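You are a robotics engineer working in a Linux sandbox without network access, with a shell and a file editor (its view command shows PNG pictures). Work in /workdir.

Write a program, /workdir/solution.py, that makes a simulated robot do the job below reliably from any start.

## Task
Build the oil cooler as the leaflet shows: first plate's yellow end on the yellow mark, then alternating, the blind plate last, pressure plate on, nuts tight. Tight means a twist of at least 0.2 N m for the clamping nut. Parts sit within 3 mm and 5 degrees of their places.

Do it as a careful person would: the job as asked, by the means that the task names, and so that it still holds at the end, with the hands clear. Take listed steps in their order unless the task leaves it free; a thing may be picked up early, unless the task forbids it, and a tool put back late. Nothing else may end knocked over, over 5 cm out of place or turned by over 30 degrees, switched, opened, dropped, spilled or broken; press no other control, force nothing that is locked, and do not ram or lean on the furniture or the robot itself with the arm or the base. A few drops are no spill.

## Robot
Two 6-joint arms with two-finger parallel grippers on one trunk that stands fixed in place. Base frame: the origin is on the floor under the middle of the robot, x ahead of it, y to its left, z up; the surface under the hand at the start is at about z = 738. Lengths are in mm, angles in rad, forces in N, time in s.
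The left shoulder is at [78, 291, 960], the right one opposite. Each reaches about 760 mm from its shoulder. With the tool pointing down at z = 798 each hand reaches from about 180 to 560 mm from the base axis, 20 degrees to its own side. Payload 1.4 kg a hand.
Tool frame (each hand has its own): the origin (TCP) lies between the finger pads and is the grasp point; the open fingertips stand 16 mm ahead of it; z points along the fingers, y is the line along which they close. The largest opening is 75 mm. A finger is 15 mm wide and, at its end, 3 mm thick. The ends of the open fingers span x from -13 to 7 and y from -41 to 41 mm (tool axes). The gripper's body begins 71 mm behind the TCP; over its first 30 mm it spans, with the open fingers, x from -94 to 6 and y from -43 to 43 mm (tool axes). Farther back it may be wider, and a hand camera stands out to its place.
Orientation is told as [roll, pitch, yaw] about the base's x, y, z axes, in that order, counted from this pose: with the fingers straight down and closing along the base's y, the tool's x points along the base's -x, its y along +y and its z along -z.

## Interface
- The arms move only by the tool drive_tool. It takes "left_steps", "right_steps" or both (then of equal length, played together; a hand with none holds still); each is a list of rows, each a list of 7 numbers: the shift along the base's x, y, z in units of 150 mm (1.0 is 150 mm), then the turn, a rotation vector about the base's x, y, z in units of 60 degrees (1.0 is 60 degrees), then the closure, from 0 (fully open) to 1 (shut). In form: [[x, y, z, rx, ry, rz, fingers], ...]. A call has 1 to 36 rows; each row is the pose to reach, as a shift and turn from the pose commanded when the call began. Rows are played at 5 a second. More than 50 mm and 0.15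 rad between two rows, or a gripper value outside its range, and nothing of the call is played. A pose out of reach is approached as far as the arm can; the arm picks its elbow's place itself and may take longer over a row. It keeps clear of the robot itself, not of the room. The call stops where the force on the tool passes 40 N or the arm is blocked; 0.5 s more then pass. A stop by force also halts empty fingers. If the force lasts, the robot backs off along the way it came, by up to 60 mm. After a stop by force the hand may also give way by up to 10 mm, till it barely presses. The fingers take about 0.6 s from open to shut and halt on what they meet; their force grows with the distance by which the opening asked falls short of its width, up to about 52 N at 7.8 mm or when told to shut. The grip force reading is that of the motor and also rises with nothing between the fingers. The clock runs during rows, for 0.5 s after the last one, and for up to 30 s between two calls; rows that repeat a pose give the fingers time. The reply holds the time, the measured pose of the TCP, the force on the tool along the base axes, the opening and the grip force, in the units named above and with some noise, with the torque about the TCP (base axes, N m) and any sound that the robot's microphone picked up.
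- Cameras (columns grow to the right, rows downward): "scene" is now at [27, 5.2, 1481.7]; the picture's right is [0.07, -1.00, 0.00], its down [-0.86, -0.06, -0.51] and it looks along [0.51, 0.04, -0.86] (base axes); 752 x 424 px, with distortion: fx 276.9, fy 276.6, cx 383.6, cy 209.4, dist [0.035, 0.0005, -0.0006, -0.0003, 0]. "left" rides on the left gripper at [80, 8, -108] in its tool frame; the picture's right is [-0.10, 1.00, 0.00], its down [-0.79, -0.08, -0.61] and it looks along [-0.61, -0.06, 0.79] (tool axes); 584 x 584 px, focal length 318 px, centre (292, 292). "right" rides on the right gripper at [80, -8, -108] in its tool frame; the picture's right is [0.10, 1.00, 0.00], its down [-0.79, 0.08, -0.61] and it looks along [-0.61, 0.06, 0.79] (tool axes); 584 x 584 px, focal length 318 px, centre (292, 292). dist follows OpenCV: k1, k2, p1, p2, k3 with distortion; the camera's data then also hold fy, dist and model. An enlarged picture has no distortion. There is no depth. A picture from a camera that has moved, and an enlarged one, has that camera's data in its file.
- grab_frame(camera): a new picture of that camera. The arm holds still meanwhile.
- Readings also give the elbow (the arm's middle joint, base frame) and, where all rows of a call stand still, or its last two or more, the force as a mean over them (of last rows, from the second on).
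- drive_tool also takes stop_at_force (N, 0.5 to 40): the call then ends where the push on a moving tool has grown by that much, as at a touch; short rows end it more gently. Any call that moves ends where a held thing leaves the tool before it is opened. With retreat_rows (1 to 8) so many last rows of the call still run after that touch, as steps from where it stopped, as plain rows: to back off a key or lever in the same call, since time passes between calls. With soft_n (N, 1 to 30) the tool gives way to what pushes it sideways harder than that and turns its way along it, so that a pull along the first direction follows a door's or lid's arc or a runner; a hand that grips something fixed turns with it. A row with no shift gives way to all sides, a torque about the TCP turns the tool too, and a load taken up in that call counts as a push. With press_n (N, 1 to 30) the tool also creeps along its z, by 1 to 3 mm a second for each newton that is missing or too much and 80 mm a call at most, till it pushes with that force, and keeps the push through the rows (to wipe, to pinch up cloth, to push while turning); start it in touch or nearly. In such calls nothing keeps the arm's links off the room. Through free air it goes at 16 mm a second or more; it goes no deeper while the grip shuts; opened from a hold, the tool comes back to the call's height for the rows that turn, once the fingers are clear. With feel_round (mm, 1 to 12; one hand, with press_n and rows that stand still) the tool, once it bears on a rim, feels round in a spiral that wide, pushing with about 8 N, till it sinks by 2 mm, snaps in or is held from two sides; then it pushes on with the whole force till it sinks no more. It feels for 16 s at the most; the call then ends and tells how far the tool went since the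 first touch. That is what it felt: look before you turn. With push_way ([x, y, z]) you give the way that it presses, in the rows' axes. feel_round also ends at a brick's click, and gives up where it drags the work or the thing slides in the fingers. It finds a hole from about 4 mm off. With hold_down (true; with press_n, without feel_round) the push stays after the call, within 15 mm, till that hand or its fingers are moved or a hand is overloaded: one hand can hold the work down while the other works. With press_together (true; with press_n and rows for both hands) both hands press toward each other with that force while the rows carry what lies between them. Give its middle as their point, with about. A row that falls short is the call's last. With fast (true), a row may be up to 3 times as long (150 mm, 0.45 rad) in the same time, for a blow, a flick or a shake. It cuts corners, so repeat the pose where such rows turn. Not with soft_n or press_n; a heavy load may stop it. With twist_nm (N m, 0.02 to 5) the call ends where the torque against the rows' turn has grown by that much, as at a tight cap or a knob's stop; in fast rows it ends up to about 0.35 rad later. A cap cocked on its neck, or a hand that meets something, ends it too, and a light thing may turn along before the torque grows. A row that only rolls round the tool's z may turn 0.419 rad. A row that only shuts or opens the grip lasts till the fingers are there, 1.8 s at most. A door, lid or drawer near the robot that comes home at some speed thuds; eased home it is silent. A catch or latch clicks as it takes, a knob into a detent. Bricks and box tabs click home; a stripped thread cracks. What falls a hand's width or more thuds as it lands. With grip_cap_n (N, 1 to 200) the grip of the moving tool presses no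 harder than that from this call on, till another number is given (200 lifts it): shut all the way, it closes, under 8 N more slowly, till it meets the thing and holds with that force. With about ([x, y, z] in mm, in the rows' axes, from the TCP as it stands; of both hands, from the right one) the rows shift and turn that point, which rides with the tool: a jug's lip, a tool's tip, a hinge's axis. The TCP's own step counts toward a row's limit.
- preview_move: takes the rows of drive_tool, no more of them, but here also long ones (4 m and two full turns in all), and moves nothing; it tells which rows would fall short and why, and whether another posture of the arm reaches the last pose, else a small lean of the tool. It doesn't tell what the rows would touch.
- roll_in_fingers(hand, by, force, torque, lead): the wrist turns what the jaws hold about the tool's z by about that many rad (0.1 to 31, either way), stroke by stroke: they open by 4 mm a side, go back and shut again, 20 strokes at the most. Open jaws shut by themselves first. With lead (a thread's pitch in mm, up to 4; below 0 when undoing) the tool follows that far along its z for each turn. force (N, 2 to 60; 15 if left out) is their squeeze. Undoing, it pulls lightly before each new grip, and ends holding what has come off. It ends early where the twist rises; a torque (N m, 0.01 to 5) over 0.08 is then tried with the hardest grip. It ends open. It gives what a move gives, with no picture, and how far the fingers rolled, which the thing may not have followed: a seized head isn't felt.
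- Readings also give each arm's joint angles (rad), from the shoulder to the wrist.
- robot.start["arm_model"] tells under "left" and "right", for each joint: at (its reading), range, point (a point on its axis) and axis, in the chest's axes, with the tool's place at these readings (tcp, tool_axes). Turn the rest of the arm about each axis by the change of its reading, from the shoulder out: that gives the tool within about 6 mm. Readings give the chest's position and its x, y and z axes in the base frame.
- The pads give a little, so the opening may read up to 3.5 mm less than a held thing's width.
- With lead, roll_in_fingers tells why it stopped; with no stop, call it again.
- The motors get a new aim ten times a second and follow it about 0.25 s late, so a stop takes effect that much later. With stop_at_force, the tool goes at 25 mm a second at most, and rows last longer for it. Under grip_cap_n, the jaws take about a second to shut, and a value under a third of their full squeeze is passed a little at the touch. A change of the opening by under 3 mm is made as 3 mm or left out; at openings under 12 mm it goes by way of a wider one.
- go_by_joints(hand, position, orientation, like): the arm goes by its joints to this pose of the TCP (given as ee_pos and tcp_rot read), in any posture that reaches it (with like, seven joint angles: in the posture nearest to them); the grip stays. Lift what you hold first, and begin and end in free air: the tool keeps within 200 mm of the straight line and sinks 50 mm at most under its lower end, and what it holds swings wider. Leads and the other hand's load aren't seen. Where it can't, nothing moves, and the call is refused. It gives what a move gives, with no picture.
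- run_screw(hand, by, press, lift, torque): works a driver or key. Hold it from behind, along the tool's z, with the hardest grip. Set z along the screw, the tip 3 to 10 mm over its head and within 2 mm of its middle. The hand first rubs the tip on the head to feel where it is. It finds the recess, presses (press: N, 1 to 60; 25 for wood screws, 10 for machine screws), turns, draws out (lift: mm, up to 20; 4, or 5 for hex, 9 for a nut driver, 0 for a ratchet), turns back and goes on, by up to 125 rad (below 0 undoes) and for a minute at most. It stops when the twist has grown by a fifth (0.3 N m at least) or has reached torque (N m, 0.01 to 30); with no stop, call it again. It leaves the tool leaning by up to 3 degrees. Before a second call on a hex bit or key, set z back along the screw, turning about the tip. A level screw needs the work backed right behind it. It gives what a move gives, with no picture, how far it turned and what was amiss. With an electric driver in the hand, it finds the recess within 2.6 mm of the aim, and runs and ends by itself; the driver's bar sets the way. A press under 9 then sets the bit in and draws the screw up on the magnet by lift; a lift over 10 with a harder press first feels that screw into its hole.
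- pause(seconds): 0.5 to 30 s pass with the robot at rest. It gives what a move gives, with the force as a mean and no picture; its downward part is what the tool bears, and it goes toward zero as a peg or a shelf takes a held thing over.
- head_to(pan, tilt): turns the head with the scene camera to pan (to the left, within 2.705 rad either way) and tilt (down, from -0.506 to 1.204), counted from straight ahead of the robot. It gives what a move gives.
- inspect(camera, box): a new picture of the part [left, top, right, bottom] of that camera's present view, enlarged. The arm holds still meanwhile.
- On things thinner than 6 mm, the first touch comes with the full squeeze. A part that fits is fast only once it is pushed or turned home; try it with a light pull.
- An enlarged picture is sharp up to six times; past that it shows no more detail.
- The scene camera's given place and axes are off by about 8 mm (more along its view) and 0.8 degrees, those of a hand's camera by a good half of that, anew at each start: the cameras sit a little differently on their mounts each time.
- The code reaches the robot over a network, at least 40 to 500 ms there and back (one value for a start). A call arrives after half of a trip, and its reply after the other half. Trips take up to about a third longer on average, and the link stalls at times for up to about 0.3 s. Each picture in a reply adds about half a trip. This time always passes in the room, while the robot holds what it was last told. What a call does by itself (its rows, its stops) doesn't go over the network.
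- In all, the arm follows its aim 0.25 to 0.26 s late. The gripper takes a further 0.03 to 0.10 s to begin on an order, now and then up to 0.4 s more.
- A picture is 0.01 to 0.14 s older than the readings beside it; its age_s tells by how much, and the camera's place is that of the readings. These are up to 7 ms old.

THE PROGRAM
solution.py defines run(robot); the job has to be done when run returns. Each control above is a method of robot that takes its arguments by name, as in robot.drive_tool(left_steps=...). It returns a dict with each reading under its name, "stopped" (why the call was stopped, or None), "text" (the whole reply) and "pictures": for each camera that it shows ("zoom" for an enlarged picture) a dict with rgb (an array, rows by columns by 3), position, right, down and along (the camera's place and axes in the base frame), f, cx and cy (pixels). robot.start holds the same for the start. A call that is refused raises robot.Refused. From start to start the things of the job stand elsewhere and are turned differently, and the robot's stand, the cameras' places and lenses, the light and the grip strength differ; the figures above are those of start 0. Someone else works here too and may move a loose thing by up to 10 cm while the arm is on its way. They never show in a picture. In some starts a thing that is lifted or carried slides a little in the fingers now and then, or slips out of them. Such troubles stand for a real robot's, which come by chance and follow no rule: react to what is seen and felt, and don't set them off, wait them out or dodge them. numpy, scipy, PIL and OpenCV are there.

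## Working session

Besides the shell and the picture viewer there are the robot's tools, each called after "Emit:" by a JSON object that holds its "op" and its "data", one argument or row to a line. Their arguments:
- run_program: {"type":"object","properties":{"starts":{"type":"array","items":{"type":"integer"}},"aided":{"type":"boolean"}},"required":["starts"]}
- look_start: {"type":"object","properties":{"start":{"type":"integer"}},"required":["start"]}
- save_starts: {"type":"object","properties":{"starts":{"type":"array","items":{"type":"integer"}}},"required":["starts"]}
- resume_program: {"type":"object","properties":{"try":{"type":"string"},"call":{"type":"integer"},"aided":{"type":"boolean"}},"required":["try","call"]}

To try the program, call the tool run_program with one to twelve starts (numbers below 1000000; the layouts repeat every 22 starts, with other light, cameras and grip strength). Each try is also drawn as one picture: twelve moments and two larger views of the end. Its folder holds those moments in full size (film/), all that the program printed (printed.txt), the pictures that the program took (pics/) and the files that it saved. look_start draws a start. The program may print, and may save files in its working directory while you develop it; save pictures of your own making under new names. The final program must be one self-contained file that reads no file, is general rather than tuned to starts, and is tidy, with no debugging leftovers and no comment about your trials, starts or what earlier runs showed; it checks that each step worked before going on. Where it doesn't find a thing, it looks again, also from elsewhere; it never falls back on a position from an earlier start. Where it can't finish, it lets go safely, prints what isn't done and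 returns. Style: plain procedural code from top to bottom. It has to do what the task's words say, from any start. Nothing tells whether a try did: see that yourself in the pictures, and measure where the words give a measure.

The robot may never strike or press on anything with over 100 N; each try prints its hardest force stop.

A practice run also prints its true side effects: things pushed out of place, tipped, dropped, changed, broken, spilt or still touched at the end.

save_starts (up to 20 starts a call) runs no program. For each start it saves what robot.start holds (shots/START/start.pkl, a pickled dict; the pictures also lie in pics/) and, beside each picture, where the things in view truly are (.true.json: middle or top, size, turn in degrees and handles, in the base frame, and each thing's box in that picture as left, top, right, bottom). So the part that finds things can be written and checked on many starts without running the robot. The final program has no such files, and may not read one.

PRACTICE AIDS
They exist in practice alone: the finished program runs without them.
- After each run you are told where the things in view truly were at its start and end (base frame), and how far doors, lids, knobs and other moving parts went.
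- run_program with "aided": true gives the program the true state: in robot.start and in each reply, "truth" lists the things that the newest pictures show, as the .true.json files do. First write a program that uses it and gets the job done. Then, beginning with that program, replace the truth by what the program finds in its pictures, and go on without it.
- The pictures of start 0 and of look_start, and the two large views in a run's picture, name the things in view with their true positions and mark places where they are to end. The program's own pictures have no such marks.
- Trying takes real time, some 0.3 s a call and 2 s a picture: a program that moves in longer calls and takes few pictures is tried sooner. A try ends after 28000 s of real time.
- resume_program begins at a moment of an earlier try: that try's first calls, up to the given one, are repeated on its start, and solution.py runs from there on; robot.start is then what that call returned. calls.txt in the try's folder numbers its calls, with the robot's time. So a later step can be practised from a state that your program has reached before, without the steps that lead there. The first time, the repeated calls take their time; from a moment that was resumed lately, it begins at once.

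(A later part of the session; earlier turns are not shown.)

```bash
cd /workdir && cat src/c_motion.py src/d_looking.py src/e_planning.py
```

```text
# ---------------------------------------------------------------- moving the arms

FRICTION = np.array([0.0055, 0.013, 0.007, 0.0045, 0.005, 0.0045])     # how far each joint trails its command
STIFFNESS = np.array([80.0, 80.0, 80.0, 10.0, 10.0, 10.0])             # N m per rad of each joint
LEVER = np.array([480.0, 520.0, 330.0, 240.0, 170.0, 90.0])            # mm at the work per rad of each joint
PLAY = 0.0024                                                          # of the first joint, behind its motor
WEIGHTS = {"plate": 0.5, "cover": 4.2, "nut": 0.4}


class Trouble(Exception):
    """A step did not go as it should have."""


class Unseen(Trouble):
    """A camera did not find what it was to look at."""


class Missing(Trouble):
    """The part that comes next is not among those seen."""


def play_left(turned):
    """The share of the first joint's lag that remains after a turn: a quick swing takes most of it up."""
    return 0.3 if abs(turned) > 1.5 * DEG else 1.0


def keep_pose(hand, T):
    arm = arms[hand]
    turned = inverse(hand, T)[0][0] - inverse(hand, arm.get("read", T))[0][0]
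    arm.update(read=T, play=np.clip(arm["play"] - turned, -PLAY, PLAY) * play_left(turned))


def keep_readings(reply):
    for hand, arm in arms.items():
        R = Rotation.from_euler("xyz", reply[hand + "_tcp_rot"]).as_matrix() @ DOWN
        keep_pose(hand, pose(reply[hand + "_ee_pos"], R))
        arm.update(opening=reply[hand + "_gripper_width"], torque=np.array(reply[hand + "_torque"]))


def joints(hand):
    arm = arms[hand]
    return inverse(hand, arm["read"])[0] + arm["offsets"] + [arm["play"], 0, 0, 0, 0, 0]


def tool_pose(hand):
    """Where the tool truly is, by the readings and the calibration."""
    return forward(hand, joints(hand))


def between(A, B, step=30.0, turn=0.12):
    """Poses along the straight way from A to B, without A."""
    shift, spin = B[:3, 3] - A[:3, 3], rotvec(B[:3, :3] @ A[:3, :3].T)
    n = max(1, int(np.ceil(max(norm(shift) / step, norm(spin) / turn))))
    return [pose(A[:3, 3] + shift * k / n, rot(spin * k / n) @ A[:3, :3]) for k in range(1, n + 1)]


def command(hand, aims, **options):
    """Plays commanded poses; tells why the robot stopped, or None."""
    arm = arms[hand]
    pace = 2 if options.get("fast") else 1
    aims = [T for A, B in zip([arm["aim"]] + aims, aims) for T in between(A, B, 48, 0.148 * pace)]
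    for first in range(0, len(aims), 36):
        part, now = aims[first:first + 36], arm["aim"]
        rows = [[*(T[:3, 3] - now[:3, 3]) / 150, *rotvec(T[:3, :3] @ now[:3, :3].T) / (60 * DEG), arm["closure"]]
                for T in part]
        reply = world["robot"].drive_tool(**{hand + "_steps": np.round(rows, 6).tolist()}, **options)
        keep_readings(reply)
        arm["aim"] = part[-1]
        if reply["stopped"] or "out of reach" in reply["text"]:
            note("STOPPED", hand, reply["text"])  #dbg
            arm["aim"] = arm["read"]
            return reply["stopped"] or "the pose was not reached"
    return None


def sag(hand, q):
    """How far the joints give way to each newton that hangs from the fingertips."""
    heights = [apply(forward(hand, q + step), [0, 0, TIP])[2] for step in np.eye(7, 6) / 1000]
    return (heights[6] - np.array(heights[:6])) / STIFFNESS


def follow(hand, path, **options):
    """Takes the tool along true poses, leading each joint by its friction and its load."""
    arm = arms[hand]
    start = passed = joints(hand)
    way, aims = np.zeros(6), []
    for T in path:
        q = inverse(hand, T)[0]
        moves = np.abs(q - passed) * LEVER > 0.4
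        way = np.where(moves, np.sign(q - passed) * [play_left(2 * (q - passed)[0]), 1, 1, 1, 1, 1], way)
        passed = np.where(moves, q, passed)
        aims.append(forward(hand, q - arm["offsets"] + arm["bias"] + FRICTION * way - arm["load"] * sag(hand, q)))
    stopped = command(hand, aims, **options)
    trace("follow", hand=hand, start=start, q=q, end=joints(hand), bias=arm["bias"].copy(), way=way, n=len(path), load=arm["load"])  #dbg
    if stopped:
        raise Trouble(f"the {hand} arm was stopped: {stopped}")
    return (q - joints(hand)) * np.abs(way)


def move(hand, T, step=30.0):
    """Goes straight to T through free air."""
    short = follow(hand, between(tool_pose(hand), T, step))
    arms[hand]["bias"] += 0.15 * np.clip(short, -0.012, 0.012)


def miss(hand, T):
    """How far the tool is off T: sideways, in height, and by its turn at 50 mm from the TCP."""
    now = tool_pose(hand)
    return np.array([norm((now - T)[:2, 3]), abs((now - T)[2, 3]), 50 * norm(gap(now, T)[3:])])


def settle(hand, T, within=(1.0, 1.5, 0.7), tries=8):
    """Goes to T through free air and corrects until the tool rests there."""
    for _ in range(tries):
        if np.all(miss(hand, T) < within):
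            return
        move(hand, T, 15.0)


def set_fingers(hand, opening):
    arm = arms[hand]
    arm["closure"] = 1 - opening / 75
    command(hand, [arm["aim"]] * 2)


def facing(yaw, tilt=0.0):
    """The tool's axes: turned by yaw from straight down, and tilted about the closing line, camera down for tilt < 0."""
    return rz(yaw) @ DOWN @ ry(tilt)


def within_reach(hand, T, pivot=None):
    """T, brought within the arm's reach: leaned about the pivot if there is one, else drawn toward the shoulder."""
    inward = unit(np.array([60 - T[0, 3], 300 * SIDE[hand] - T[1, 3], 0]))
    for step in range(150):
        q, stretch = inverse(hand, T)
        if q[3] - arms[hand]["offsets"][3] > 1.48 or (stretch < 5 and pivot is not None and step < 30):
            about = pose(T[:3, 3] if pivot is None else pivot)
            T = about @ pose(R=rot(0.5 * DEG * np.cross([0, 0, 1], inward))) @ inv(about) @ T
        elif stretch < 5:
            T = pose(max(1, 5 - stretch) * inward) @ T
        else:
            break
    return T


def travel(hand, goal, height):
    """Rises to the height, crosses over there by the way that the wrist can turn, and sinks to the goal."""
    now = tool_pose(hand)
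    A, B = [within_reach(hand, raised(T, max(0, height - T[2, 3]))) for T in (now, goal)]
    yaw_a, yaw_b = [SIDE[hand] * (q[5] - q[0]) for q in (inverse(hand, A)[0], inverse(hand, B)[0])]
    lean_a, lean_b = rz(-yaw_a) @ A[:3, :3], rz(-yaw_b) @ B[:3, :3]
    shift, spin = B[:3, 3] - A[:3, 3], rotvec(lean_b @ lean_a.T)
    n = 1 + int(max(norm(shift) / 40, np.hypot(yaw_b - yaw_a, norm(spin)) / 0.135))
    across = [pose(A[:3, 3] + k * shift, rz(yaw_a + k * (yaw_b - yaw_a)) @ rot(k * spin) @ lean_a)
              for k in np.arange(1, n + 1) / n]
    path = between(now, A) + [A] + across + between(B, goal)
    short = follow(hand, [within_reach(hand, T) for T in path])
    arms[hand]["bias"] += 0.15 * np.clip(short, -0.012, 0.012)


def parking_pose(hand):
    return pose([190, 530 * SIDE[hand], 1005], DOWN)


def is_parked(hand):
    return norm((tool_pose(hand) - parking_pose(hand))[:3, 3]) < 50


def park(hand):
    if not is_parked(hand):
        travel(hand, parking_pose(hand), 980)


# ---------------------------------------------------------------- looking and calibrating

def zoom_box(pic, place, width):
    """The part of a picture that shows so many mm around a place."""
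    rows, cols = pic["rgb"].shape[:2]
    depth = apply(inv(pic["pose"]), place)[2]
    half = min(pic["f"] * width / depth, cols) / 2 * np.array([1, rows / cols])
    middle = np.clip(project(pic, pose(), place), half, [cols, rows] - half)
    return [int(round(edge)) for edge in (*(middle - half), *(middle + half))]


def fetch_picture(camera, box=None):
    robot = world["robot"]
    reply = robot.grab_frame(camera=camera) if box is None else robot.inspect(camera=camera, box=box)
    return next(iter(reply["pictures"].values()))


def scene_picture(place, width):
    picture = fetch_picture("scene", zoom_box(world["scene"], place, width))
    return prepare(picture, world["scene"]["pose"])


def hand_picture(hand, box=None):
    arm = arms[hand]
    picture = fetch_picture(hand, box)
    keep_pose(hand, camera_pose(picture) @ inv(arm["given mount"]))
    tool = tool_pose(hand)
    return mask_gripper(prepare(picture, tool @ arm["mount"]), tool, arm["opening"])


def viewpoint(hand, place, R, distance, above=0.25):
    """The tool's pose with axes R from which its camera sees a place, so many rad above the picture's middle."""
    mount = arms[hand]["mount"]
    seen = apply(mount, distance * np.array([0, -np.sin(above), np.cos(above)]))
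    return within_reach(hand, pose(place - R @ seen, R), place)


def find_base():
    """Finds the cooler's base with the head camera and levels that camera by it."""
    model = base_shape()
    for pan, tilt in ((0.0, 1.0), (0.25, 0.9), (-0.25, 0.9)):
        keep_readings(world["robot"].head_to(pan=pan, tilt=tilt))
        world["robot"].pause(seconds=0.5)
        picture = fetch_picture("scene")
        world["scene"] = prepare(picture, camera_pose(picture))
        middle = pose([500, 0, 738 + BASE_HEIGHT])
        pic = scene_picture(middle[:3, 3], 1100)
        guesses = search(pic, model, middle, (180, 400), np.arange(0, 360, 4) * DEG, 3, 2.5)
        rough, _ = best_fit(pic, model, guesses, (20, 20, 20, 0.02, 0.02, 0.1))
        pic = scene_picture(rough[:3, 3], 400)
        guesses = [along_sight(pic, levelled(rough), height) for height in (0, -15, 15)]
        base, quality = best_fit(pic, model, guesses, (20, 20, 20, 0.03, 0.03, 0.1))
        if quality > 0.72:
            world["base"], world["base in scene"] = levelled(base), inv(pic["pose"]) @ base
            return
    raise Trouble("the cooler's base was not found")


def measure_mount(hand):
    """Finds how the camera sits on the hand from the outline of the open fingers."""
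    arm = arms[hand]
    pic = prepare(fetch_picture(hand), arm["given mount"])
    guesses = [pose([0, y, z]) for z in (4, -6, 14) for y in (0, -6, 6)]
    tool, quality = best_fit(pic, finger_shape(arm["opening"]), guesses, (6, 6, 8, 0.008, 0.008, 0.008),
                             (20, 12, 8, 5, 3, 2, 2))
    note("fingers", hand, gap(pose(), tool), quality)  #dbg
    if quality > 0.6:
        arm["mount"] = inv(tool) @ arm["given mount"]
        arm["fingers"].append(inv(arm["mount"])[:3, 3])


def solve_calibration(views, first_base):
    """Fits the base's pose, the joints' offsets and the cameras' mounts to all views of the base."""
    def adopt(x):
        world["base"] = nudge(first_base, [*x[:3], 0, 0, x[3]])
        for arm, part in zip(arms.values(), x[4:].reshape(2, 12)):
            arm["offsets"], arm["mount"] = part[:6], nudge(arm["given mount"], part[6:])

    def misfit(x):
        adopt(x * spread)
        seen = [gap(world["base"], forward(hand, q + arms[hand]["offsets"]) @ arms[hand]["mount"] @ base)
                / [0.8, 0.8, 0.5, 0.003, 0.003, 0.003] for hand, q, base in views]
        fingers = [apply(arm["mount"], tcp) / 0.2 for arm in arms.values() for tcp in arm["fingers"]]
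        return np.concatenate([x] + seen + fingers)

    spread = np.array([15, 15, 15, 0.015] + ([0.02] * 3 + [0.05, 0.05, 0.03] + [5] * 3 + [0.01] * 3) * 2)
    result = least_squares(misfit, np.zeros(28))
    adopt(result.x * spread)
    note("calibration", np.abs(result.fun[28:]).max(), world["base"][:3, 3], [(a["offsets"] / DEG, gap(a["given mount"], a["mount"])[:3], [apply(a["mount"], t) for t in a["fingers"]]) for a in arms.values()])  #dbg
    world["table"] = world["base"][2, 3] - BASE_HEIGHT
    world["scene"]["pose"] = world["base"] @ inv(world["base in scene"])


def calibrate():
    """Each hand looks at the base from several sides."""
    first_base, model, views = world["base"], base_shape(), []
    stations = [(-20, 10, 0, 330), (-30, -15, 0, 340), (-90, -10, 0, 310), (-120, -15, 30, 310), (-90, 0, 30, 340),
                (-60, -15, 15, 340), (60, 15, 30, 320), (30, 15, 30, 310)]
    for hand, s in SIDE.items():
        for yaw, tilt, pitch, distance in stations:
            base, R = world["base"], ry(-pitch * DEG) @ facing(s * yaw * DEG, tilt * DEG)
            travel(hand, viewpoint(hand, base[:3, 3], R, distance), base[2, 3] + 130)
            if len(arms[hand]["fingers"]) < 2:
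                measure_mount(hand)
            pic = hand_picture(hand)
            guesses = itertools.chain([base], (T for height in (0, -20, 20, -40, 40) for T in search(
                pic, model, raised(base, height), (80, 80), np.arange(-12, 13, 2) * DEG, 1, 2.5)))
            seen, quality = best_fit(pic, model, guesses, (30, 30, 30, 0.1, 0.1, 0.1), (16, 12, 8, 8, 5, 3, 2, 2))
            note("view", hand, quality, gap(base, seen))  #dbg
            if quality > 0.75:
                views.append((hand, joints(hand) - arms[hand]["offsets"], inv(pic["pose"]) @ seen))
                solve_calibration(views, first_base)
        if sum(view[0] == hand for view in views) < 3:
            raise Trouble(f"the {hand} hand's camera did not find the base")
        park(hand)


def views_by_hand():
    """Each hand looks behind the cooler and over its own side of the table."""
    base, views = world["base"], []
    for hand, s in SIDE.items():
        for x, y, yaw, tilt, distance in ((100, 0, -80, 15, 320), (0, 330, 0, 10, 400)):
            middle = pose([base[0, 3] + x, base[1, 3] + s * y, world["table"]])
            goal = viewpoint(hand, middle[:3, 3], facing(s * yaw * DEG, tilt * DEG), distance)
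            travel(hand, within_reach(hand, raised(goal, max(0, base[2, 3] + 110 - goal[2, 3]))), base[2, 3] + 130)
            views.append((middle, hand_picture(hand)))
        park(hand)
    return views


def survey(by_hand=False):
    """Finds the loose parts with the head camera, and with the hands' too if asked; gives the pictures."""
    for hand in SIDE:
        park(hand)
    base = world["base"]
    middles = [pose([500, base[1, 3] + side, world["table"]]) for side in (0, 340, -340)]
    views = [(middle, scene_picture(middle[:3, 3], 780)) for middle in middles]
    views += views_by_hand() if by_hand else []
    world["parts"] = {"plate": [], "cover": [], "nut": []}
    for kind, height, turns, count in (("plate", PLATE_ON_RAILS, np.arange(0, 360, 5) * DEG, 10),
                                       ("cover", COVER_THICKNESS, np.arange(0, 180, 4) * DEG, 3)):
        seen = [(quality, T, pic) for middle, pic in views
                for T, quality in find_lying(pic, kind, raised(middle, height), (280, 340), turns, count)
                if quality > 0.7]
        for _, T, pic in sorted(seen, key=lambda sight: -sight[0]):
            known = any(norm(T[:3, 3] - part["pose"][:3, 3]) < 15 for part in world["parts"][kind])
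            on_cooler = any(np.all(np.abs(gap(base, along_sight(pic, T, base[2, 3] + up - T[2, 3]))[:2]) < (110, 45))
                            for up in range(0, 80, 10))
            if not known and not (on_cooler and T[2, 3] > base[2, 3] - 10):
                world["parts"][kind].append(dict(pose=T, blind=kind == "plate" and is_blind(pic, T)))
    survey_nuts(views)
    note("SURVEY", [(kind, [(p["pose"], p["blind"]) for p in parts]) for kind, parts in world["parts"].items()], world["studs taken"])  #dbg
    return [pic for _, pic in views]


def nut_sightings(views):
    """Spots on the table or on the fitted cover where there may be a nut, the likeliest first."""
    floors = [(middle, pic, (230, 220)) for middle, pic in views]
    if world["top"] and world["top"][0] == "cover":
        floors.insert(0, (raised(world["base"], COVER_TOP), views[0][1], (110, 55)))
    for finder, height in ((search_bores, NUT_HEIGHT), (search_brass, 10)):
        for floor, pic, radius in floors:
            yield from ((raised(T, -height)[:3, 3], pic) for T in finder(pic, raised(floor, height), radius, 6))


def survey_nuts(views):
    """Looks closely at each sighting until all nuts are found, and notes which of them are on studs."""
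    attitudes = [rz(yaw * DEG) @ ry(tilt * DEG) for tilt in (0, 180, 90, 20, 160, 45, 135, 68, 112)
                 for yaw in range(0, 360, 20 if tilt % 180 else 360)]
    nuts, world["studs taken"] = [], []
    for spot, pic in nut_sightings(views):
        if any(norm(T[:2, 3] - spot[:2]) < 18 for T, _ in nuts):
            continue
        if norm(pic["pose"][:3, 3] - spot) > 600:
            pic = scene_picture(spot, 380)
        best = None, 0.0
        for R in attitudes:
            if best[1] < 0.88:
                best = max(best, find_nut(pic, resting_nut(spot, R), 12), key=lambda nut: nut[1])
        note("sighting", spot, *best)  #dbg
        if best[1] > 0.72 and all(norm((best[0] - T)[:3, 3]) > 8 for T, _ in nuts):
            nuts.append(best)
        if sum(quality > 0.85 for _, quality in nuts) == len(STUDS):
            break
    for T, _ in sorted(nuts, key=lambda nut: -nut[1])[:len(STUDS)]:
        under = [stud for stud in STUDS if norm(gap(world["base"], T)[:2] - stud) < 11 and tilt_of(T) < 25 * DEG]
        world["studs taken"] += under
        if not under:
            world["parts"]["nut"].append(dict(pose=T, blind=False))


def map_clutter(pics):
    """Notes how much room to leave over the plates' rails and over other bright things, such as racks and leaflets."""
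    def disc(cells):
        return cv2.getStructuringElement(cv2.MORPH_ELLIPSE, (cells, cells))

    middle, green = pose([500, world["base"][1, 3], world["table"] + 30]), 0
    for pic in pics:
        for to_block, half in obstacles():
            pic = mask_out(pic, inv(to_block), corners(-half - 6, half + 6))
        top, free = from_above(pic, middle, (320, 760), 2.0)
        green = np.maximum(green, top[..., 1] * free)
    bright = cv2.morphologyEx(np.uint8(green > 1.4 * np.median(green[green > 0])), cv2.MORPH_CLOSE, disc(15))
    cv2.drawContours(bright, cv2.findContours(bright, cv2.RETR_EXTERNAL, cv2.CHAIN_APPROX_NONE)[0], -1, 1, -1)
    bright = cv2.morphologyEx(bright, cv2.MORPH_OPEN, disc(19))
    heights = 40.0 * cv2.dilate(bright, disc(7)) + 135.0 * cv2.erode(bright, disc(11))
    for part, x in itertools.product(world["parts"]["plate"], (55, -55)):
        ends = (apply(inv(middle) @ part["pose"], [(x, -44, 0), (x, 44, 0)])[:, :2] + (320, 760)) / 2
        heights = np.maximum(heights, cv2.polylines(0 * heights, [np.int32(ends.round())], False, RAIL_HEIGHT, 8))
    world["clutter"] = middle[:2, 3] - (322, 762), np.float32(np.pad(heights, 1))
    cv2.imwrite("clutter.png", np.uint8(np.dstack([green, green, np.maximum(green, 255 * (heights > 0))])))  #dbg


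def begin(robot):
    world.update({"robot": robot, "top": None, "studs taken": []})
    for hand in SIDE:
        arms[hand] = dict(offsets=np.zeros(6), bias=np.zeros(6), play=0.0, load=0.0, closure=0.0, fingers=[], grip=None,
                          failed=[])
    keep_readings(robot.start)
    for hand, arm in arms.items():
        arm["aim"], arm["view"] = arm["read"], robot.start["pictures"][hand]
        arm["given mount"] = arm["mount"] = inv(arm["read"]) @ camera_pose(arm["view"])


# ---------------------------------------------------------------- choosing grips

OUT_OF_REACH = 1000.0       # the least that a pose costs which the arm cannot take
FAILURE = 25.0              # what a grip costs more for each time that it has failed


def cheapest(ways, is_possible):
    """Of ways that begin with their cost, the cheapest one within reach that is possible, or None."""
    return next((way for way in sorted(ways, key=lambda way: way[0])
                 if way[0] < OUT_OF_REACH and is_possible(*way[1:])), None)


def block(T, low, high):
    """An obstacle: a box between two corners in the frame T."""
    return inv(T @ pose(np.add(low, high) / 2)), np.subtract(high, low) / 2


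def obstacles(without=None):
    """The cooler as far as it is built, and the loose parts."""
    base = world["base"]
    blocks = [block(base, (-115, -55, -BASE_HEIGHT), (115, 55, -44)), block(base, (-110, -50, -44), (110, 50, 0))]
    blocks += [block(base, (x - 4, y - 4, 0), (x + 4, y + 4, PIN_HEIGHT)) for x, y in PINS]
    blocks += [block(base, (x - 4, y - 4, 0), (x + 4, y + 4, STUD_HEIGHT)) for x, y in STUDS]
    placed = [(kind, part["pose"]) for kind, parts in world["parts"].items() for part in parts if part is not without]
    if world["top"]:
        placed.append((world["top"][0], base @ world["top"][1]))
    return blocks + [block(T, *box) for kind, T in placed for box in BODIES[kind]]


@functools.cache
def hand_points(hand, opening):
    """Points on the fingers, the gripper's body, the wrist and the camera, in the tool's frame."""
    points = []
    for up in np.arange(0, 80, 5.0):
        back = np.interp(up, [0, 6, 26, 41, 51, 66], [-4, -11, -28, -43, -54, -94])
        thick = np.interp(up, [0, 26, 63], [2, 7, 25])
        points += [(x, s * (opening / 2 + y), TIP - up) for x in np.linspace(back, 6, 2 + int((6 - back) / 8))
                   for y in np.linspace(0, thick, 2 + int(thick / 10)) for s in (1, -1)]
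    points += itertools.product(np.linspace(-94, 6, 11), np.linspace(-50, 50, 11), (-65, -90))
    points += [(-44 + 38 * np.cos(a), 38 * np.sin(a), z) for a in np.arange(0, 6.2, 0.39) for z in range(-260, -90, 20)]
    points += itertools.product(range(9, 100, 10), 8 * SIDE[hand] + np.array([-13, 0, 13]), (-103, -129))
    return np.array(points, float)


def clearance(points, blocks):
    beyond = [np.abs(apply(T, points)) - half for T, half in blocks]
    return min((norm(np.maximum(d, 0), axis=1) + np.minimum(d.max(1), 0)).min() for d in beyond)


def make_grip(spot, yaw, tilt, lean, width, slack, cost, final):
    """A way to hold a part: the tool's pose in the part's frame, with the higher fingertip at the spot's depth.

    A final grip leaves free what has to go onto the cooler; the others only serve to bring a part nearer."""
    upright = rz(yaw * DEG) @ rx(lean * DEG)
    R, opening = upright @ facing(0, tilt * DEG), width + slack
    tips = np.array(spot, float) - upright[:, 2] * opening / 2 * abs(np.tan(lean * DEG))
    lowest = tips[2] - np.abs(R[2, :2]) @ [5, opening / 2 + 2]
    tips += upright[:, 2] * max(0, 0.5 - PLATE_ON_RAILS - lowest)
    return dict(hold=pose(tips - R @ [1, 0, TIP], R), up=upright[:, 2], width=width * np.cos(lean * DEG),
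                opening=opening, cost=cost, final=final)


GRIPS = {
    "plate": [make_grip((0, 0, -5), yaw, tilt, lean, 58, 12, abs(tilt + 20) / 10 + abs(lean), tilt < -8)
              for yaw in (0, 180) for tilt in (-31, -26, -20, -14, 0, 15) for lean in (0, 5, -5)]
    + [make_grip((x, 0, -2.5), yaw, tilt, 0, 58, 12, 30 + abs(tilt) / 10 + abs(x) / 10, False)
       for x in (0, 25, -25) for yaw in (0, 180) for tilt in (-30, -15, 0, 15, 25)]
    + [make_grip((end * 91.7, y, -6), 90 - 90 * end, tilt, lean, 23.6, 7,
                 10 + abs(tilt + 10) / 10 + lean ** 2 / 20, False)
       for end in (1, -1) for y in (17.2, -17.2) for tilt in range(-20, 31, 10) for lean in range(-22, 23, 2)],
    "cover": [make_grip((0, 0, 9), yaw, tilt, 0, 14, 24, abs(tilt + 20) / 10, True)
              for yaw in (0, 180) for tilt in range(-45, 1, 5)]
    + [make_grip((0, 0, 9), yaw, tilt, 0, 40, 18, 10 + abs(tilt + 10) / 10, True)
       for yaw in (90, 270) for tilt in range(-40, 1, 10)],
    "nut": [make_grip((0, 0, -9), yaw, tilt, 0, 26, 14, abs(tilt + 15) / 5, True)
            for yaw in range(0, 360, 15) for tilt in (0, -8, -15, -22, -28, -34, -40)]}


def strain(hand, T):
    """What working at a pose costs: the arm is the less exact, the more it is stretched."""
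    spare = spare_reach(hand, T)
    return OUT_OF_REACH - 10 * spare if spare < 0 else 8 * np.exp(-spare / 10)


def taking(hand, grip, T):
    """What it costs to take a part at T; a grip counts the more, the more often it has failed there."""
    tool = T @ grip["hold"]
    return strain(hand, tool) + FAILURE * sum(norm((tool - failed)[:3, 3]) < 12 for failed in arms[hand]["failed"])


def is_clear(hand, grip, T, blocks, margin=4.0):
    """Whether the hand can come down on a part at T without touching anything else."""
    points = apply(T @ grip["hold"], hand_points(hand, grip["opening"]))
    corner, heights = world["clutter"]
    floor = world["table"] + sample(heights, (points[None, :, :2] - corner) / 2)[0]
    return (np.all(points[:, 2] > floor + margin - 6)
            and all(clearance(points + height * T[:3, :3] @ grip["up"], blocks) > margin for height in (0, 25)))


def has_room(kind, T, blocks):
    (left, near, bottom), (right, far, _) = BODIES[kind][0]
    underside = list(itertools.product(np.linspace(left, right, 20), np.linspace(near, far, 5), (bottom,)))
    return clearance(apply(T, underside), blocks) > 8


def over_seat(base, seat, height, roll=0.0):
    """A part's pose at a height over the base and above its seat, rolled about the base's long axis."""
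    return base @ pose([*seat[:2, 3], height], rx(roll) @ seat[:3, :3])


def seating(hand, kind, hold, seats, height=None):
    """The cheapest way to bring a held part onto one of its seats: cost, seat, and the roll that the reach asks for."""
    most, height = {"plate": 8, "cover": 2, "nut": 0}[kind], height or ON_TIPS[kind] + 8
    ways = [(strain(hand, over_seat(world["base"], seat, height, roll * DEG) @ hold) + 0.6 * abs(roll),
             seat, roll * DEG) for seat in seats for roll in range(-most, most + 1)]
    return min(ways, key=lambda way: way[0])


def plan(kind, parts, seats, margin):
    """The next move toward getting one of the parts onto a seat: part, hand, grip, and a place to put it down first
    if no hand can do it well in one go. None if there is no such move."""
    finals = [(grip["cost"] + seating(hand, kind, grip["hold"], seats)[0], hand, grip)
              for hand in SIDE for grip in GRIPS[kind] if grip["final"]]

    def direct(T, blocks):
        grips = [(cost + taking(hand, grip, T), hand, grip) for cost, hand, grip in finals if cost < OUT_OF_REACH]
        return cheapest(grips, lambda hand, grip: is_clear(hand, grip, T, blocks, margin))

    def is_possible(part, hand, grip, rest):
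        return rest is None or all(is_clear(hand, grip, T, obstacles(part), margin) for T in (part["pose"], rest))

    ways = [(way[0] + norm((world["base"] - part["pose"])[:3, 3]) / 30, part, *way[1:], None) for part in parts
            if (way := direct(part["pose"], obstacles(part)))]
    for part in parts if all(way[0] > 2 * FAILURE for way in ways) else ():
        blocks = obstacles(part)
        rests = [(way[0] + norm(gap(part["pose"], T) / [50, 50, 50, 1, 1, 1]), T)
                 for T in free_rests(kind, blocks) if (way := direct(T, blocks))]
        for hand, grip in itertools.product(SIDE, GRIPS[kind]):
            first = grip["cost"] + taking(hand, grip, part["pose"])
            if first < OUT_OF_REACH:
                ways += [(first + strain(hand, T @ grip["hold"]) + then, part, hand, grip, T) for then, T in rests]
    way = cheapest(ways, is_possible)
    return way and way[1:]


def plan_righting(nuts, margin):
    """A move that tips a fallen nut toward upright, or at least brings it to where a hand can do so; or None."""
    yaws, tilts, ways = np.arange(0, 360, 15) * DEG, np.arange(-42, 31, 12) * DEG, []

    def around(nut, yaw, tilt):
        R = facing(yaw, tilt)
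        return pose(apply(nut, [0, 0, -KNURL_HEIGHT / 2]) - R @ [1, 0, TIP - 2], R)

    def grip_on(nut, yaw, tilt):
        return dict(hold=inv(nut) @ around(nut, yaw, tilt), up=nut[2, :3], width=26, opening=40, final=False)

    def tipping_place(hand, T, blocks):
        ends = tilts[[0, -1]]
        places = [(sum(strain(hand, around(rest, yaw, end)) for end in ends) + norm((rest - T)[:3, 3]) / 100, rest, yaw)
                  for rest in world["rests"]["nut"] if has_room("nut", rest, blocks) for yaw in yaws]
        return cheapest(places, lambda rest, yaw: all(
            is_clear(hand, grip_on(rest, yaw, end), rest, blocks, margin + 3) for end in ends))

    for nut, hand in itertools.product(nuts, SIDE):
        T = nut["pose"]
        across = yaws if abs(T[2, 2]) > 0.99 else np.arctan2(T[1, 2], T[0, 2]) + np.array([0, np.pi])
        place = tipping_place(hand, T, obstacles(nut))
        for yaw, tilt, end in itertools.product(across, tilts, tilts) if place else ():
            grip = grip_on(T, yaw, tilt)
            rest = resting_nut(apply(place[1], [0, 0, -NUT_HEIGHT]), facing(place[2], end) @ grip["hold"][:3, :3].T)
            quarters = np.searchsorted([33, 112], tilt_of(rest) / DEG)       # of a turn, that it will settle at
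            cost = place[0] + taking(hand, grip, T) + 100 * quarters + abs(tilt_of(rest) / DEG - 90 * quarters)
            ways.append((cost, nut, hand, grip, rest))
    way = cheapest(ways, lambda nut, hand, grip, _: is_clear(hand, grip, nut["pose"], obstacles(nut), margin))
    return way and way[1:]


def next_move(kind, parts, seats):
    for margin in (4.0, 0.5):
        way = plan(kind, parts, seats, margin) or (kind == "nut" and plan_righting(parts, margin))
        if way:
            return way
    raise Missing(f"no {kind} was found that a hand can get at")


def free_rests(kind, blocks):
    """Poses where a part can be put down for a while: places that other parts have left."""
    return [T @ pose(R=rz(turn)) for T in world["rests"][kind] if has_room(kind, T, blocks)
            for turn in np.arange(0, 360, 45 if kind == "nut" else 180) * DEG]
```

```bash
cd /workdir && cat src/f_handling.py src/g_nuts.py
```

```text
# ---------------------------------------------------------------- handling the parts

def look_at_lying(hand, kind, T, radius):
    """The lying part near T as this hand's camera sees it."""
    pic, best = hand_picture(hand), (None, 0.6)
    for around in [raised(T, height) for height in (0, 6, -6)]:
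        if best[1] < 0.8:
            found = [find_nut(pic, around, radius)] if kind == "nut" else find_lying(
                pic, kind, around, (radius, radius), np.arange(-9, 10, 3) * DEG, 2)
            best = max([best] + found, key=lambda part: part[1])
    note("lying", kind, best[0] is not None and gap(T, best[0]) * [1, 1, 1, 57, 57, 57], best[1])  #dbg
    if best[0] is None:
        raise Trouble(f"the {kind} is not where it was")
    return best[0]


def look_at_nut(hand, T):
    """The pose of a nut near T, from its bore in an enlarged picture, and the quality of the fit."""
    camera = dict(arms[hand]["view"], pose=tool_pose(hand) @ arms[hand]["mount"])
    pic = hand_picture(hand, zoom_box(camera, T[:3, 3], 56))
    guesses = search_bores(pic, T, (14, 14), 2) + [raised(T, height) for height in (0, 2, -2, 4, -4)]
    return best_fit(pic, SHAPES["bore"], guesses, (5, 5, 5, 0.1, 0.1, 0.001))


def look_at_held(hand, kind, pic=None):
    """Measures how the part sits in the fingers; tells by how many mm its rim has moved there."""
    arm, tool = arms[hand], tool_pose(hand)
    if arm["opening"] < arm["grip"]["width"] - 5:
        raise Trouble(f"the {kind} has left the fingers")
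    if kind == "nut" and not arm["grip"]["final"]:
        return 0.0
    if kind == "nut":
        T, quality = look_at_nut(hand, tool @ inv(arm["hold"]))
    else:
        pivot = pose([1, 0, TIP - 4])
        guesses = [tool @ pivot @ pose(shift, ry(turn * DEG)) @ inv(pivot) @ inv(arm["hold"])
                   for shift in ((0, 0, 0), (0, 0, 4), (7, 0, 0), (-7, 0, 0)) for turn in (0, 5, -5, 12, -12)]
        T, quality = best_fit(pic or hand_picture(hand), SHAPES[kind], guesses, (5, 5, 5, 0.1, 0.1, 0.1))
    hold = inv(T) @ tool_pose(hand)
    change = gap(inv(arm["hold"]), inv(hold))
    note("held", kind, change * [1, 1, 1, 57, 57, 57], quality, arm["opening"])  #dbg
    trace("held", kind=kind, T=T, cam=tool_pose(hand) @ arm["mount"], tool=tool, q=quality)  #dbg
    if quality < 0.6:
        raise Unseen(f"the {kind} is not seen in the fingers")
    arm["hold"] = hold
    return norm(change[:3]) + (13 if kind == "nut" else 90) * norm(change[3:])


def look_at_base(pic, near, top):
    """The base's pose as a camera finds it from where it is now: roughly with the top part's help, then without."""
    for hand, arm in arms.items():
        if arm["grip"]:
            pic = mask_out(pic, tool_pose(hand) @ inv(arm["hold"]), corners(*BODIES[arm["taken"][0]][0]))
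    slack, model = (8, 8, 6, 0.015, 0.015, 0.03), base_shape(top, False)
    shifts = sorted(itertools.product(range(-18, 19, 6), (-6, 0, 6), (0,)), key=norm)
    base, _ = best_fit(pic, base_shape(top), [pose(shift) @ near for shift in shifts], slack, (24, 16, 10, 6, 4))
    base, _ = fit(pic, model, base, slack, (8, 6, 4, 3, 2, 2))
    shifts = 2 * np.vstack([np.zeros(3), np.eye(3), -np.eye(3)])
    base, quality = best_fit(pic, model, [base @ pose(shift) for shift in shifts], slack, (6, 4, 3, 2, 2))
    note("base", gap(world["base"], base) * [1, 1, 1, 57, 57, 57], quality)  #dbg
    trace("base", T=base, cam=pic["pose"], near=near, top=top, taken=list(world["studs taken"]), q=quality)  #dbg
    if quality < 0.5:
        raise Unseen("the base is not seen in its place")
    return base


def home_in(hand, T, tool, look):
    """Takes the tool to its pose in the frame of a thing near T, and looks until it is there. Gives the thing's pose.

    What is found that way holds in that posture, however far the arm lies off its readings."""
    for _ in range(4):
        settle(hand, within_reach(hand, T @ tool), (2, 3, 1))
        T = look(T)
        if miss(hand, T @ tool)[0] < 3.5:
            break
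    return T


def sight_seat(hand, kind, grip, seats):
    """The base's pose as the empty hand sees it from where it will hold a part over its seat, hiding the base."""
    def look(near):
        return look_at_base(hand_picture(hand), near, world["top"])

    _, seat, roll = seating(hand, kind, grip["hold"], seats)
    tool = over_seat(pose(), seat, ON_TIPS[kind] + 5, roll) @ grip["hold"]
    travel(hand, within_reach(hand, raised(world["base"] @ tool, 40)), carry_height(kind))
    return home_in(hand, look(world["base"]), tool, look)


def pick(hand, kind, part, grip):
    arm, T = arms[hand], part["pose"]
    arm["failed"].append(T @ grip["hold"])      # taken back once the fingers have closed on the part

    def above(height):
        return T @ pose(height * grip["up"]) @ grip["hold"]

    travel(hand, within_reach(hand, stepped_back(above(45), 25 * grip["final"]), T[:3, 3]), carry_height(kind))
    T = look_at_lying(hand, kind, T, 28)
    if spare_reach(hand, above(0)) < -4 or not is_clear(hand, grip, T, obstacles(part), -2):
        raise Trouble(f"the {kind} does not lie where this hand can take it")
    for _ in range(4):
        T = home_in(hand, T, inv(T) @ above(22), lambda near: look_at_lying(hand, kind, near, 12))
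        settle(hand, above(11), (1.2, 2.5, 0.7))
        follow(hand, [above(7), above(3), above(0)])
        for _ in range(2):
            if miss(hand, above(0))[1] > 1.5:
                follow(hand, [above(0)])
        note("down", miss(hand, above(0)), spare_reach(hand, above(0)))  #dbg
        if np.all(miss(hand, above(0))[:2] < 3):
            break
    else:
        raise Trouble(f"the fingers did not get down beside the {kind}")
    set_fingers(hand, 0)
    note("shut", arm["opening"], grip["width"])  #dbg
    if not -4 < arm["opening"] - grip["width"] < 2.5:
        raise Trouble(f"the fingers did not close on the {kind}")
    arm.update(grip=grip, hold=inv(T) @ tool_pose(hand), load=WEIGHTS[kind], taken=(kind, T))
    arm["failed"].pop()
    world["parts"][kind] = [other for other in world["parts"][kind] if other is not part]
    move(hand, within_reach(hand, raised(tool_pose(hand), 20)), 7)
    look_at_held(hand, kind)


def stepped_back(tool, distance):
    """The tool's pose shifted level, toward its camera's side."""
    return pose(distance * unit(tool[:3, 0] * [1, 1, 0])) @ tool


def carry_height(kind):
    return world["base"][2, 3] + PIN_HEIGHT + (55 if kind == "cover" else 45)


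def let_go(hand):
    arm = arms[hand]
    set_fingers(hand, arm["grip"]["opening"])
    arm.update(grip=None, load=0.0)


def rise(hand, height=None):
    """Draws the fingers out upward and lifts the hand to a height, or clear of the cooler's pins."""
    now = tool_pose(hand)
    lift = (height or carry_height("nut") - 12) - now[2, 3]
    if lift > 8:
        out = pose(min(lift, 24) * unit([0, 0, 1] - now[2, 1] * now[:3, 1])) @ now
        path = between(now, out, 8) + between(out, raised(out, max(0, lift - 24)), 15)
        follow(hand, [within_reach(hand, T, T[:3, 3]) for T in path])


def withdraw(hand):
    rise(hand)
    park(hand)


def make_ready(hand, opening):
    """Gives a hand the room to work; its fingers take this opening as it moves on."""
    withdraw(OTHER[hand])
    rise(hand)
    arms[hand]["closure"] = 1 - opening / 75


def cooler_picture():
    for hand in SIDE:
        withdraw(hand)
    return scene_picture(world["base"][:3, 3] + [0, 0, 20], 380)


def put_down(hand, kind, T):
    """Carries the held part to T, close over the table if that way is free, and leaves it there."""
    arm, blocks = arms[hand], obstacles()
    now, over = tool_pose(hand) @ inv(arm["hold"]), raised(T, 30)
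    free = norm(gap(now, over)[3:]) < 1 and all(
        has_room(kind, at, blocks) and is_clear(hand, arm["grip"], at, blocks, 8) for at in between(now, over, 15))
    travel(hand, within_reach(hand, over @ arm["hold"]), 0 if free else carry_height(kind))
    with contextlib.suppress(Unseen):
        look_at_held(hand, kind)
    settle(hand, raised(T, 14) @ arm["hold"], (3, 4, 1))
    follow(hand, [raised(T, height) @ arm["hold"] for height in (8, 4, 1, -2)])
    let_go(hand)
    rise(hand, T[2, 3] + 45)


def stack_part(hand, base, kind, seats):
    """Lowers the held plate or cover along the pins onto the stack."""
    arm, on_tips = arms[hand], ON_TIPS[kind]
    _, seat, roll = seating(hand, kind, arm["hold"], seats)

    def tool_at(height):
        return pose([shift, 0, 0]) @ over_seat(base, seat, height, roll) @ arm["hold"]

    for shift in (0, 0, 3, -3):
        travel(hand, within_reach(hand, tool_at(on_tips + 16)), carry_height(kind))
        look_at_held(hand, kind)
        settle(hand, tool_at(on_tips + 5), (0.9, 2.5, 0.5))
        note("hover", miss(hand, tool_at(on_tips + 5)), spare_reach(hand, tool_at(on_tips + 5)), roll / DEG, shift)  #dbg
        follow(hand, [tool_at(height) for height in on_tips - np.arange(0, 17, 4)])
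        moved = look_at_held(hand, kind)
        note("on pins", moved, gap(over_seat(base, seat, on_tips - 16, roll), tool_pose(hand) @ inv(arm["hold"])) * [1, 1, 1, 57, 57, 57])  #dbg
        if moved < 5 and miss(hand, tool_at(on_tips - 16))[1] < 7:
            break
    else:
        raise Trouble(f"the {kind} does not go onto the pins")
    on_pins, roll = tool_at(on_tips - 16), seating(hand, kind, arm["hold"], [seat], seat[2, 3] + 8)[2]
    tips = apply(inv(base) @ tool_at(0), hand_points(hand, arm["grip"]["opening"]))[:, 2].min()
    lowest = seat[2, 3] + max(-3, -1 - tips)
    follow(hand, between(on_pins, tool_at(lowest), 7))
    note("low", lowest - seat[2, 3], miss(hand, tool_at(lowest)))  #dbg
    let_go(hand)
    rise(hand)
    move(hand, within_reach(hand, raised(stepped_back(tool_pose(hand), 70), 20)))
    if not is_seated(hand_picture(hand), kind, seat):
        raise Trouble(f"the {kind} is not in its seat")


def is_seated(pic, kind, seat):
    """Whether the picture shows the plate or cover in its seat; if so, it is the cooler's new top."""
    try:
        base = look_at_base(pic, world["base"], (kind, seat))
    except Unseen:
        return False
    (T, quality), (_, turned) = [fit(pic, SHAPES[kind], base @ seat @ pose(R=rz(turn)), (5, 5, 5, 0.05, 0.05, 0.05),
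                                     (8, 5, 3, 2, 2)) for turn in (0, np.pi)]
    off = gap(base @ seat, T)
    note("SEATED?", off * [1, 1, 1, 57, 57, 57], quality, turned, truth("plate", base[:3, 3] + [0, 0, 70]))  #dbg
    trace("seated", kind=kind, T=T, cam=pic["pose"], q=quality)  #dbg
    seated = (quality > max(0.6, turned if kind == "plate" else 0)
              and norm(off[:2]) < 3 and abs(off[2]) < 2.5 and norm(off[3:]) < 3 * DEG)
    if seated:
        world["top"] = kind, nudge(seat, off * [1, 1, 0, 0, 0, 1]) if kind == "plate" else seat
    return seated


# ---------------------------------------------------------------- the nuts

PITCH = 1.25
THREAD = 7.7                # how far a nut runs down its stud
NUT_OPENING = 40.0
SWEEP_STEP = 8 * DEG
TWIST = 0.3                 # N m: the 0.2 that make a nut tight, and the friction in the wrist


def nut_seat(stud, turn=0.0):
    return pose([*stud, COVER_TOP + NUT_HEIGHT], rz(turn))


def set_nut_on(hand, base, seats):
    """Lowers the held nut until the stud's tip has gone into it."""
    arm, on_tip = arms[hand], ON_TIPS["nut"]
    _, seat, _ = seating(hand, "nut", arm["hold"], seats)

    def tool_at(height):
        return over_seat(base, seat, height) @ arm["hold"]

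    travel(hand, within_reach(hand, tool_at(on_tip + 12)), carry_height("nut"))
    for _ in range(8):
        look_at_held(hand, "nut")
        with contextlib.suppress(Unseen):
            base = look_at_base(hand_picture(hand), base, world["top"])
        nut = inv(base) @ tool_pose(hand) @ inv(arm["hold"])
        note("nut at", nut[:3, 3] - [*seat[:2, 3], on_tip], truth("nut", tool_pose(hand)[:3, 3]))  #dbg
        if nut[2, 3] < on_tip - 3 and norm((nut - seat)[:2, 3]) < 4:
            let_go(hand)
            return
        if nut[2, 3] < on_tip + 6:
            move(hand, raised(tool_pose(hand), on_tip + 8 - nut[2, 3]))
        settle(hand, tool_at(on_tip + 4), (0.8, 2, 0.7))
        follow(hand, [tool_at(on_tip - depth) for depth in (0, 3, 6, 9)])
    raise Trouble("the nut does not go onto its stud")


def around_nut(stud, yaw, tilt):
    R = facing(yaw, tilt)
    return pose(apply(world["base"], [*stud, COVER_TOP + 9]) - R @ [1, 0, TIP], R)


def widest_sweep(stud):
    """The hand that can turn the nut on a stud the farthest in one stroke, and its poses along that stroke."""
    best = None, []
    for tilt, hand in itertools.product(np.arange(-14, -39, -4) * DEG, SIDE):
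        poses = [around_nut(stud, yaw, tilt) for yaw in np.arange(np.pi, -np.pi, -SWEEP_STEP)]
        for reached, stretch in itertools.groupby(poses, lambda T: spare_reach(hand, T) > 18):
            sweep = list(stretch)
            if reached and len(sweep) > len(best[1]) + 1:
                best = hand, sweep
    if len(best[1]) < 4:
        raise Trouble("no hand can turn the nut")
    return best


def approach_nut(stud, height):
    """Brings the open fingers around the nut on a stud; gives the hand and its poses along a stroke."""
    hand, sweep = widest_sweep(stud)
    nut, over = raised(world["base"] @ nut_seat(stud), height), raised(sweep[len(sweep) // 2], height + 26)
    make_ready(hand, NUT_OPENING)
    travel(hand, within_reach(hand, over), carry_height("nut"))
    seen = home_in(hand, nut, inv(nut) @ over, lambda near: look_at_lying(hand, "nut", near, 22))
    sweep = [pose((seen - nut)[:3, 3]) @ T for T in sweep]
    settle(hand, raised(sweep[len(sweep) // 2], height + 18), (2, 3, 1))
    move(hand, sweep[len(sweep) // 2], 8)
    return hand, sweep


def swing(hand, sweep, goal):
    """Turns the open fingers about the nut, to the pose of the sweep with this number."""
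    nearest = int(np.argmin([norm(gap(T, tool_pose(hand))[3:]) for T in sweep]))
    if nearest != goal:
        follow(hand, sweep[goal:nearest:2 * np.sign(nearest - goal)][::-1], fast=True)
    settle(hand, sweep[goal], (2, 2.5, 1), 3)


def turn_nut(hand, sweep, stops):
    """One clockwise stroke by these poses of the sweep, cut short once the nut has resisted three times.

    Tells how far it went, and the twist at each stop."""
    arm, twists = arms[hand], []
    swing(hand, sweep, stops[0])
    set_fingers(hand, 0)
    if not 22.5 < arm["opening"] < 28.5:
        raise Trouble("the fingers did not close on the nut")
    start = heading(tool_pose(hand))
    try:
        for first, last in itertools.pairwise(stops):
            follow(hand, sweep[first + 1:last + 1])
            twists.append(arm["torque"][2])
            if sum(twist > TWIST for twist in twists) == 3:
                break
    except Trouble as stop:
        if "left the tool" not in str(stop):        # which is how fingers that skid over the knurl are reported
            raise
    turned = (start - heading(tool_pose(hand)) + 1) % (2 * np.pi) - 1
    note("stroke", turned / DEG, np.array(twists), DBG["last"][hand + "_grasp_force"])  #dbg
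    set_fingers(hand, NUT_OPENING)
    return turned, twists


def gap_under_nut(pic, stud):
    """How far the nut on a stud stands over the cover: where the line of sight to it meets the stud's axis."""
    seat = look_at_base(pic, world["base"], world["top"]) @ nut_seat(stud)
    T, quality = max((find_nut(pic, raised(seat, height), 3) for height in (0, 4, 8)), key=lambda nut: nut[1])
    eye, nut = apply(inv(seat), [pic["pose"][:3, 3], T[:3, 3]])
    sight = (nut - eye) / norm((nut - eye)[:2])
    on_axis = nut - sight * (nut[:2] @ sight[:2])
    note("GAP", on_axis, quality, truth("nut", seat[:3, 3]))  #dbg
    if quality < 0.6 or norm(on_axis[:2]) > 4:
        raise Trouble("the nut is not seen on its stud")
    return on_axis[2]


def run_nut_down(stud):
    """Turns a nut down until it is about to touch the cover."""
    before = [np.inf] * 3
    while (height := gap_under_nut(cooler_picture(), stud)) > 1.5:
        if height > before[-3] - 0.5:
            raise Trouble("the nut does not run down its stud")
        before.append(height)
        hand, sweep = approach_nut(stud, height)
        to_go = min(height, THREAD) / PITCH * 2 * np.pi
        for _ in range(40):
            turned, twists = turn_nut(hand, sweep, (0, min(int(to_go / SWEEP_STEP), len(sweep) - 1)))
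            to_go -= turned
            if max(twists, default=TWIST) > 0.8 * TWIST or to_go < 3 * SWEEP_STEP:
                break


def tighten_nut(stud):
    """Turns a nut until it keeps resisting; tells whether it was tight already."""
    (hand, sweep), twists = approach_nut(stud, 0), []
    for _ in range(20):
        twists += turn_nut(hand, sweep, range(max(0, len(sweep) // 2 - 7), len(sweep), 2)[:8])[1]
        if sum(twist > TWIST for twist in twists[-6:]) >= 3:
            return max(twists[:2]) > TWIST
    raise Trouble("the nut does not get tight")
```

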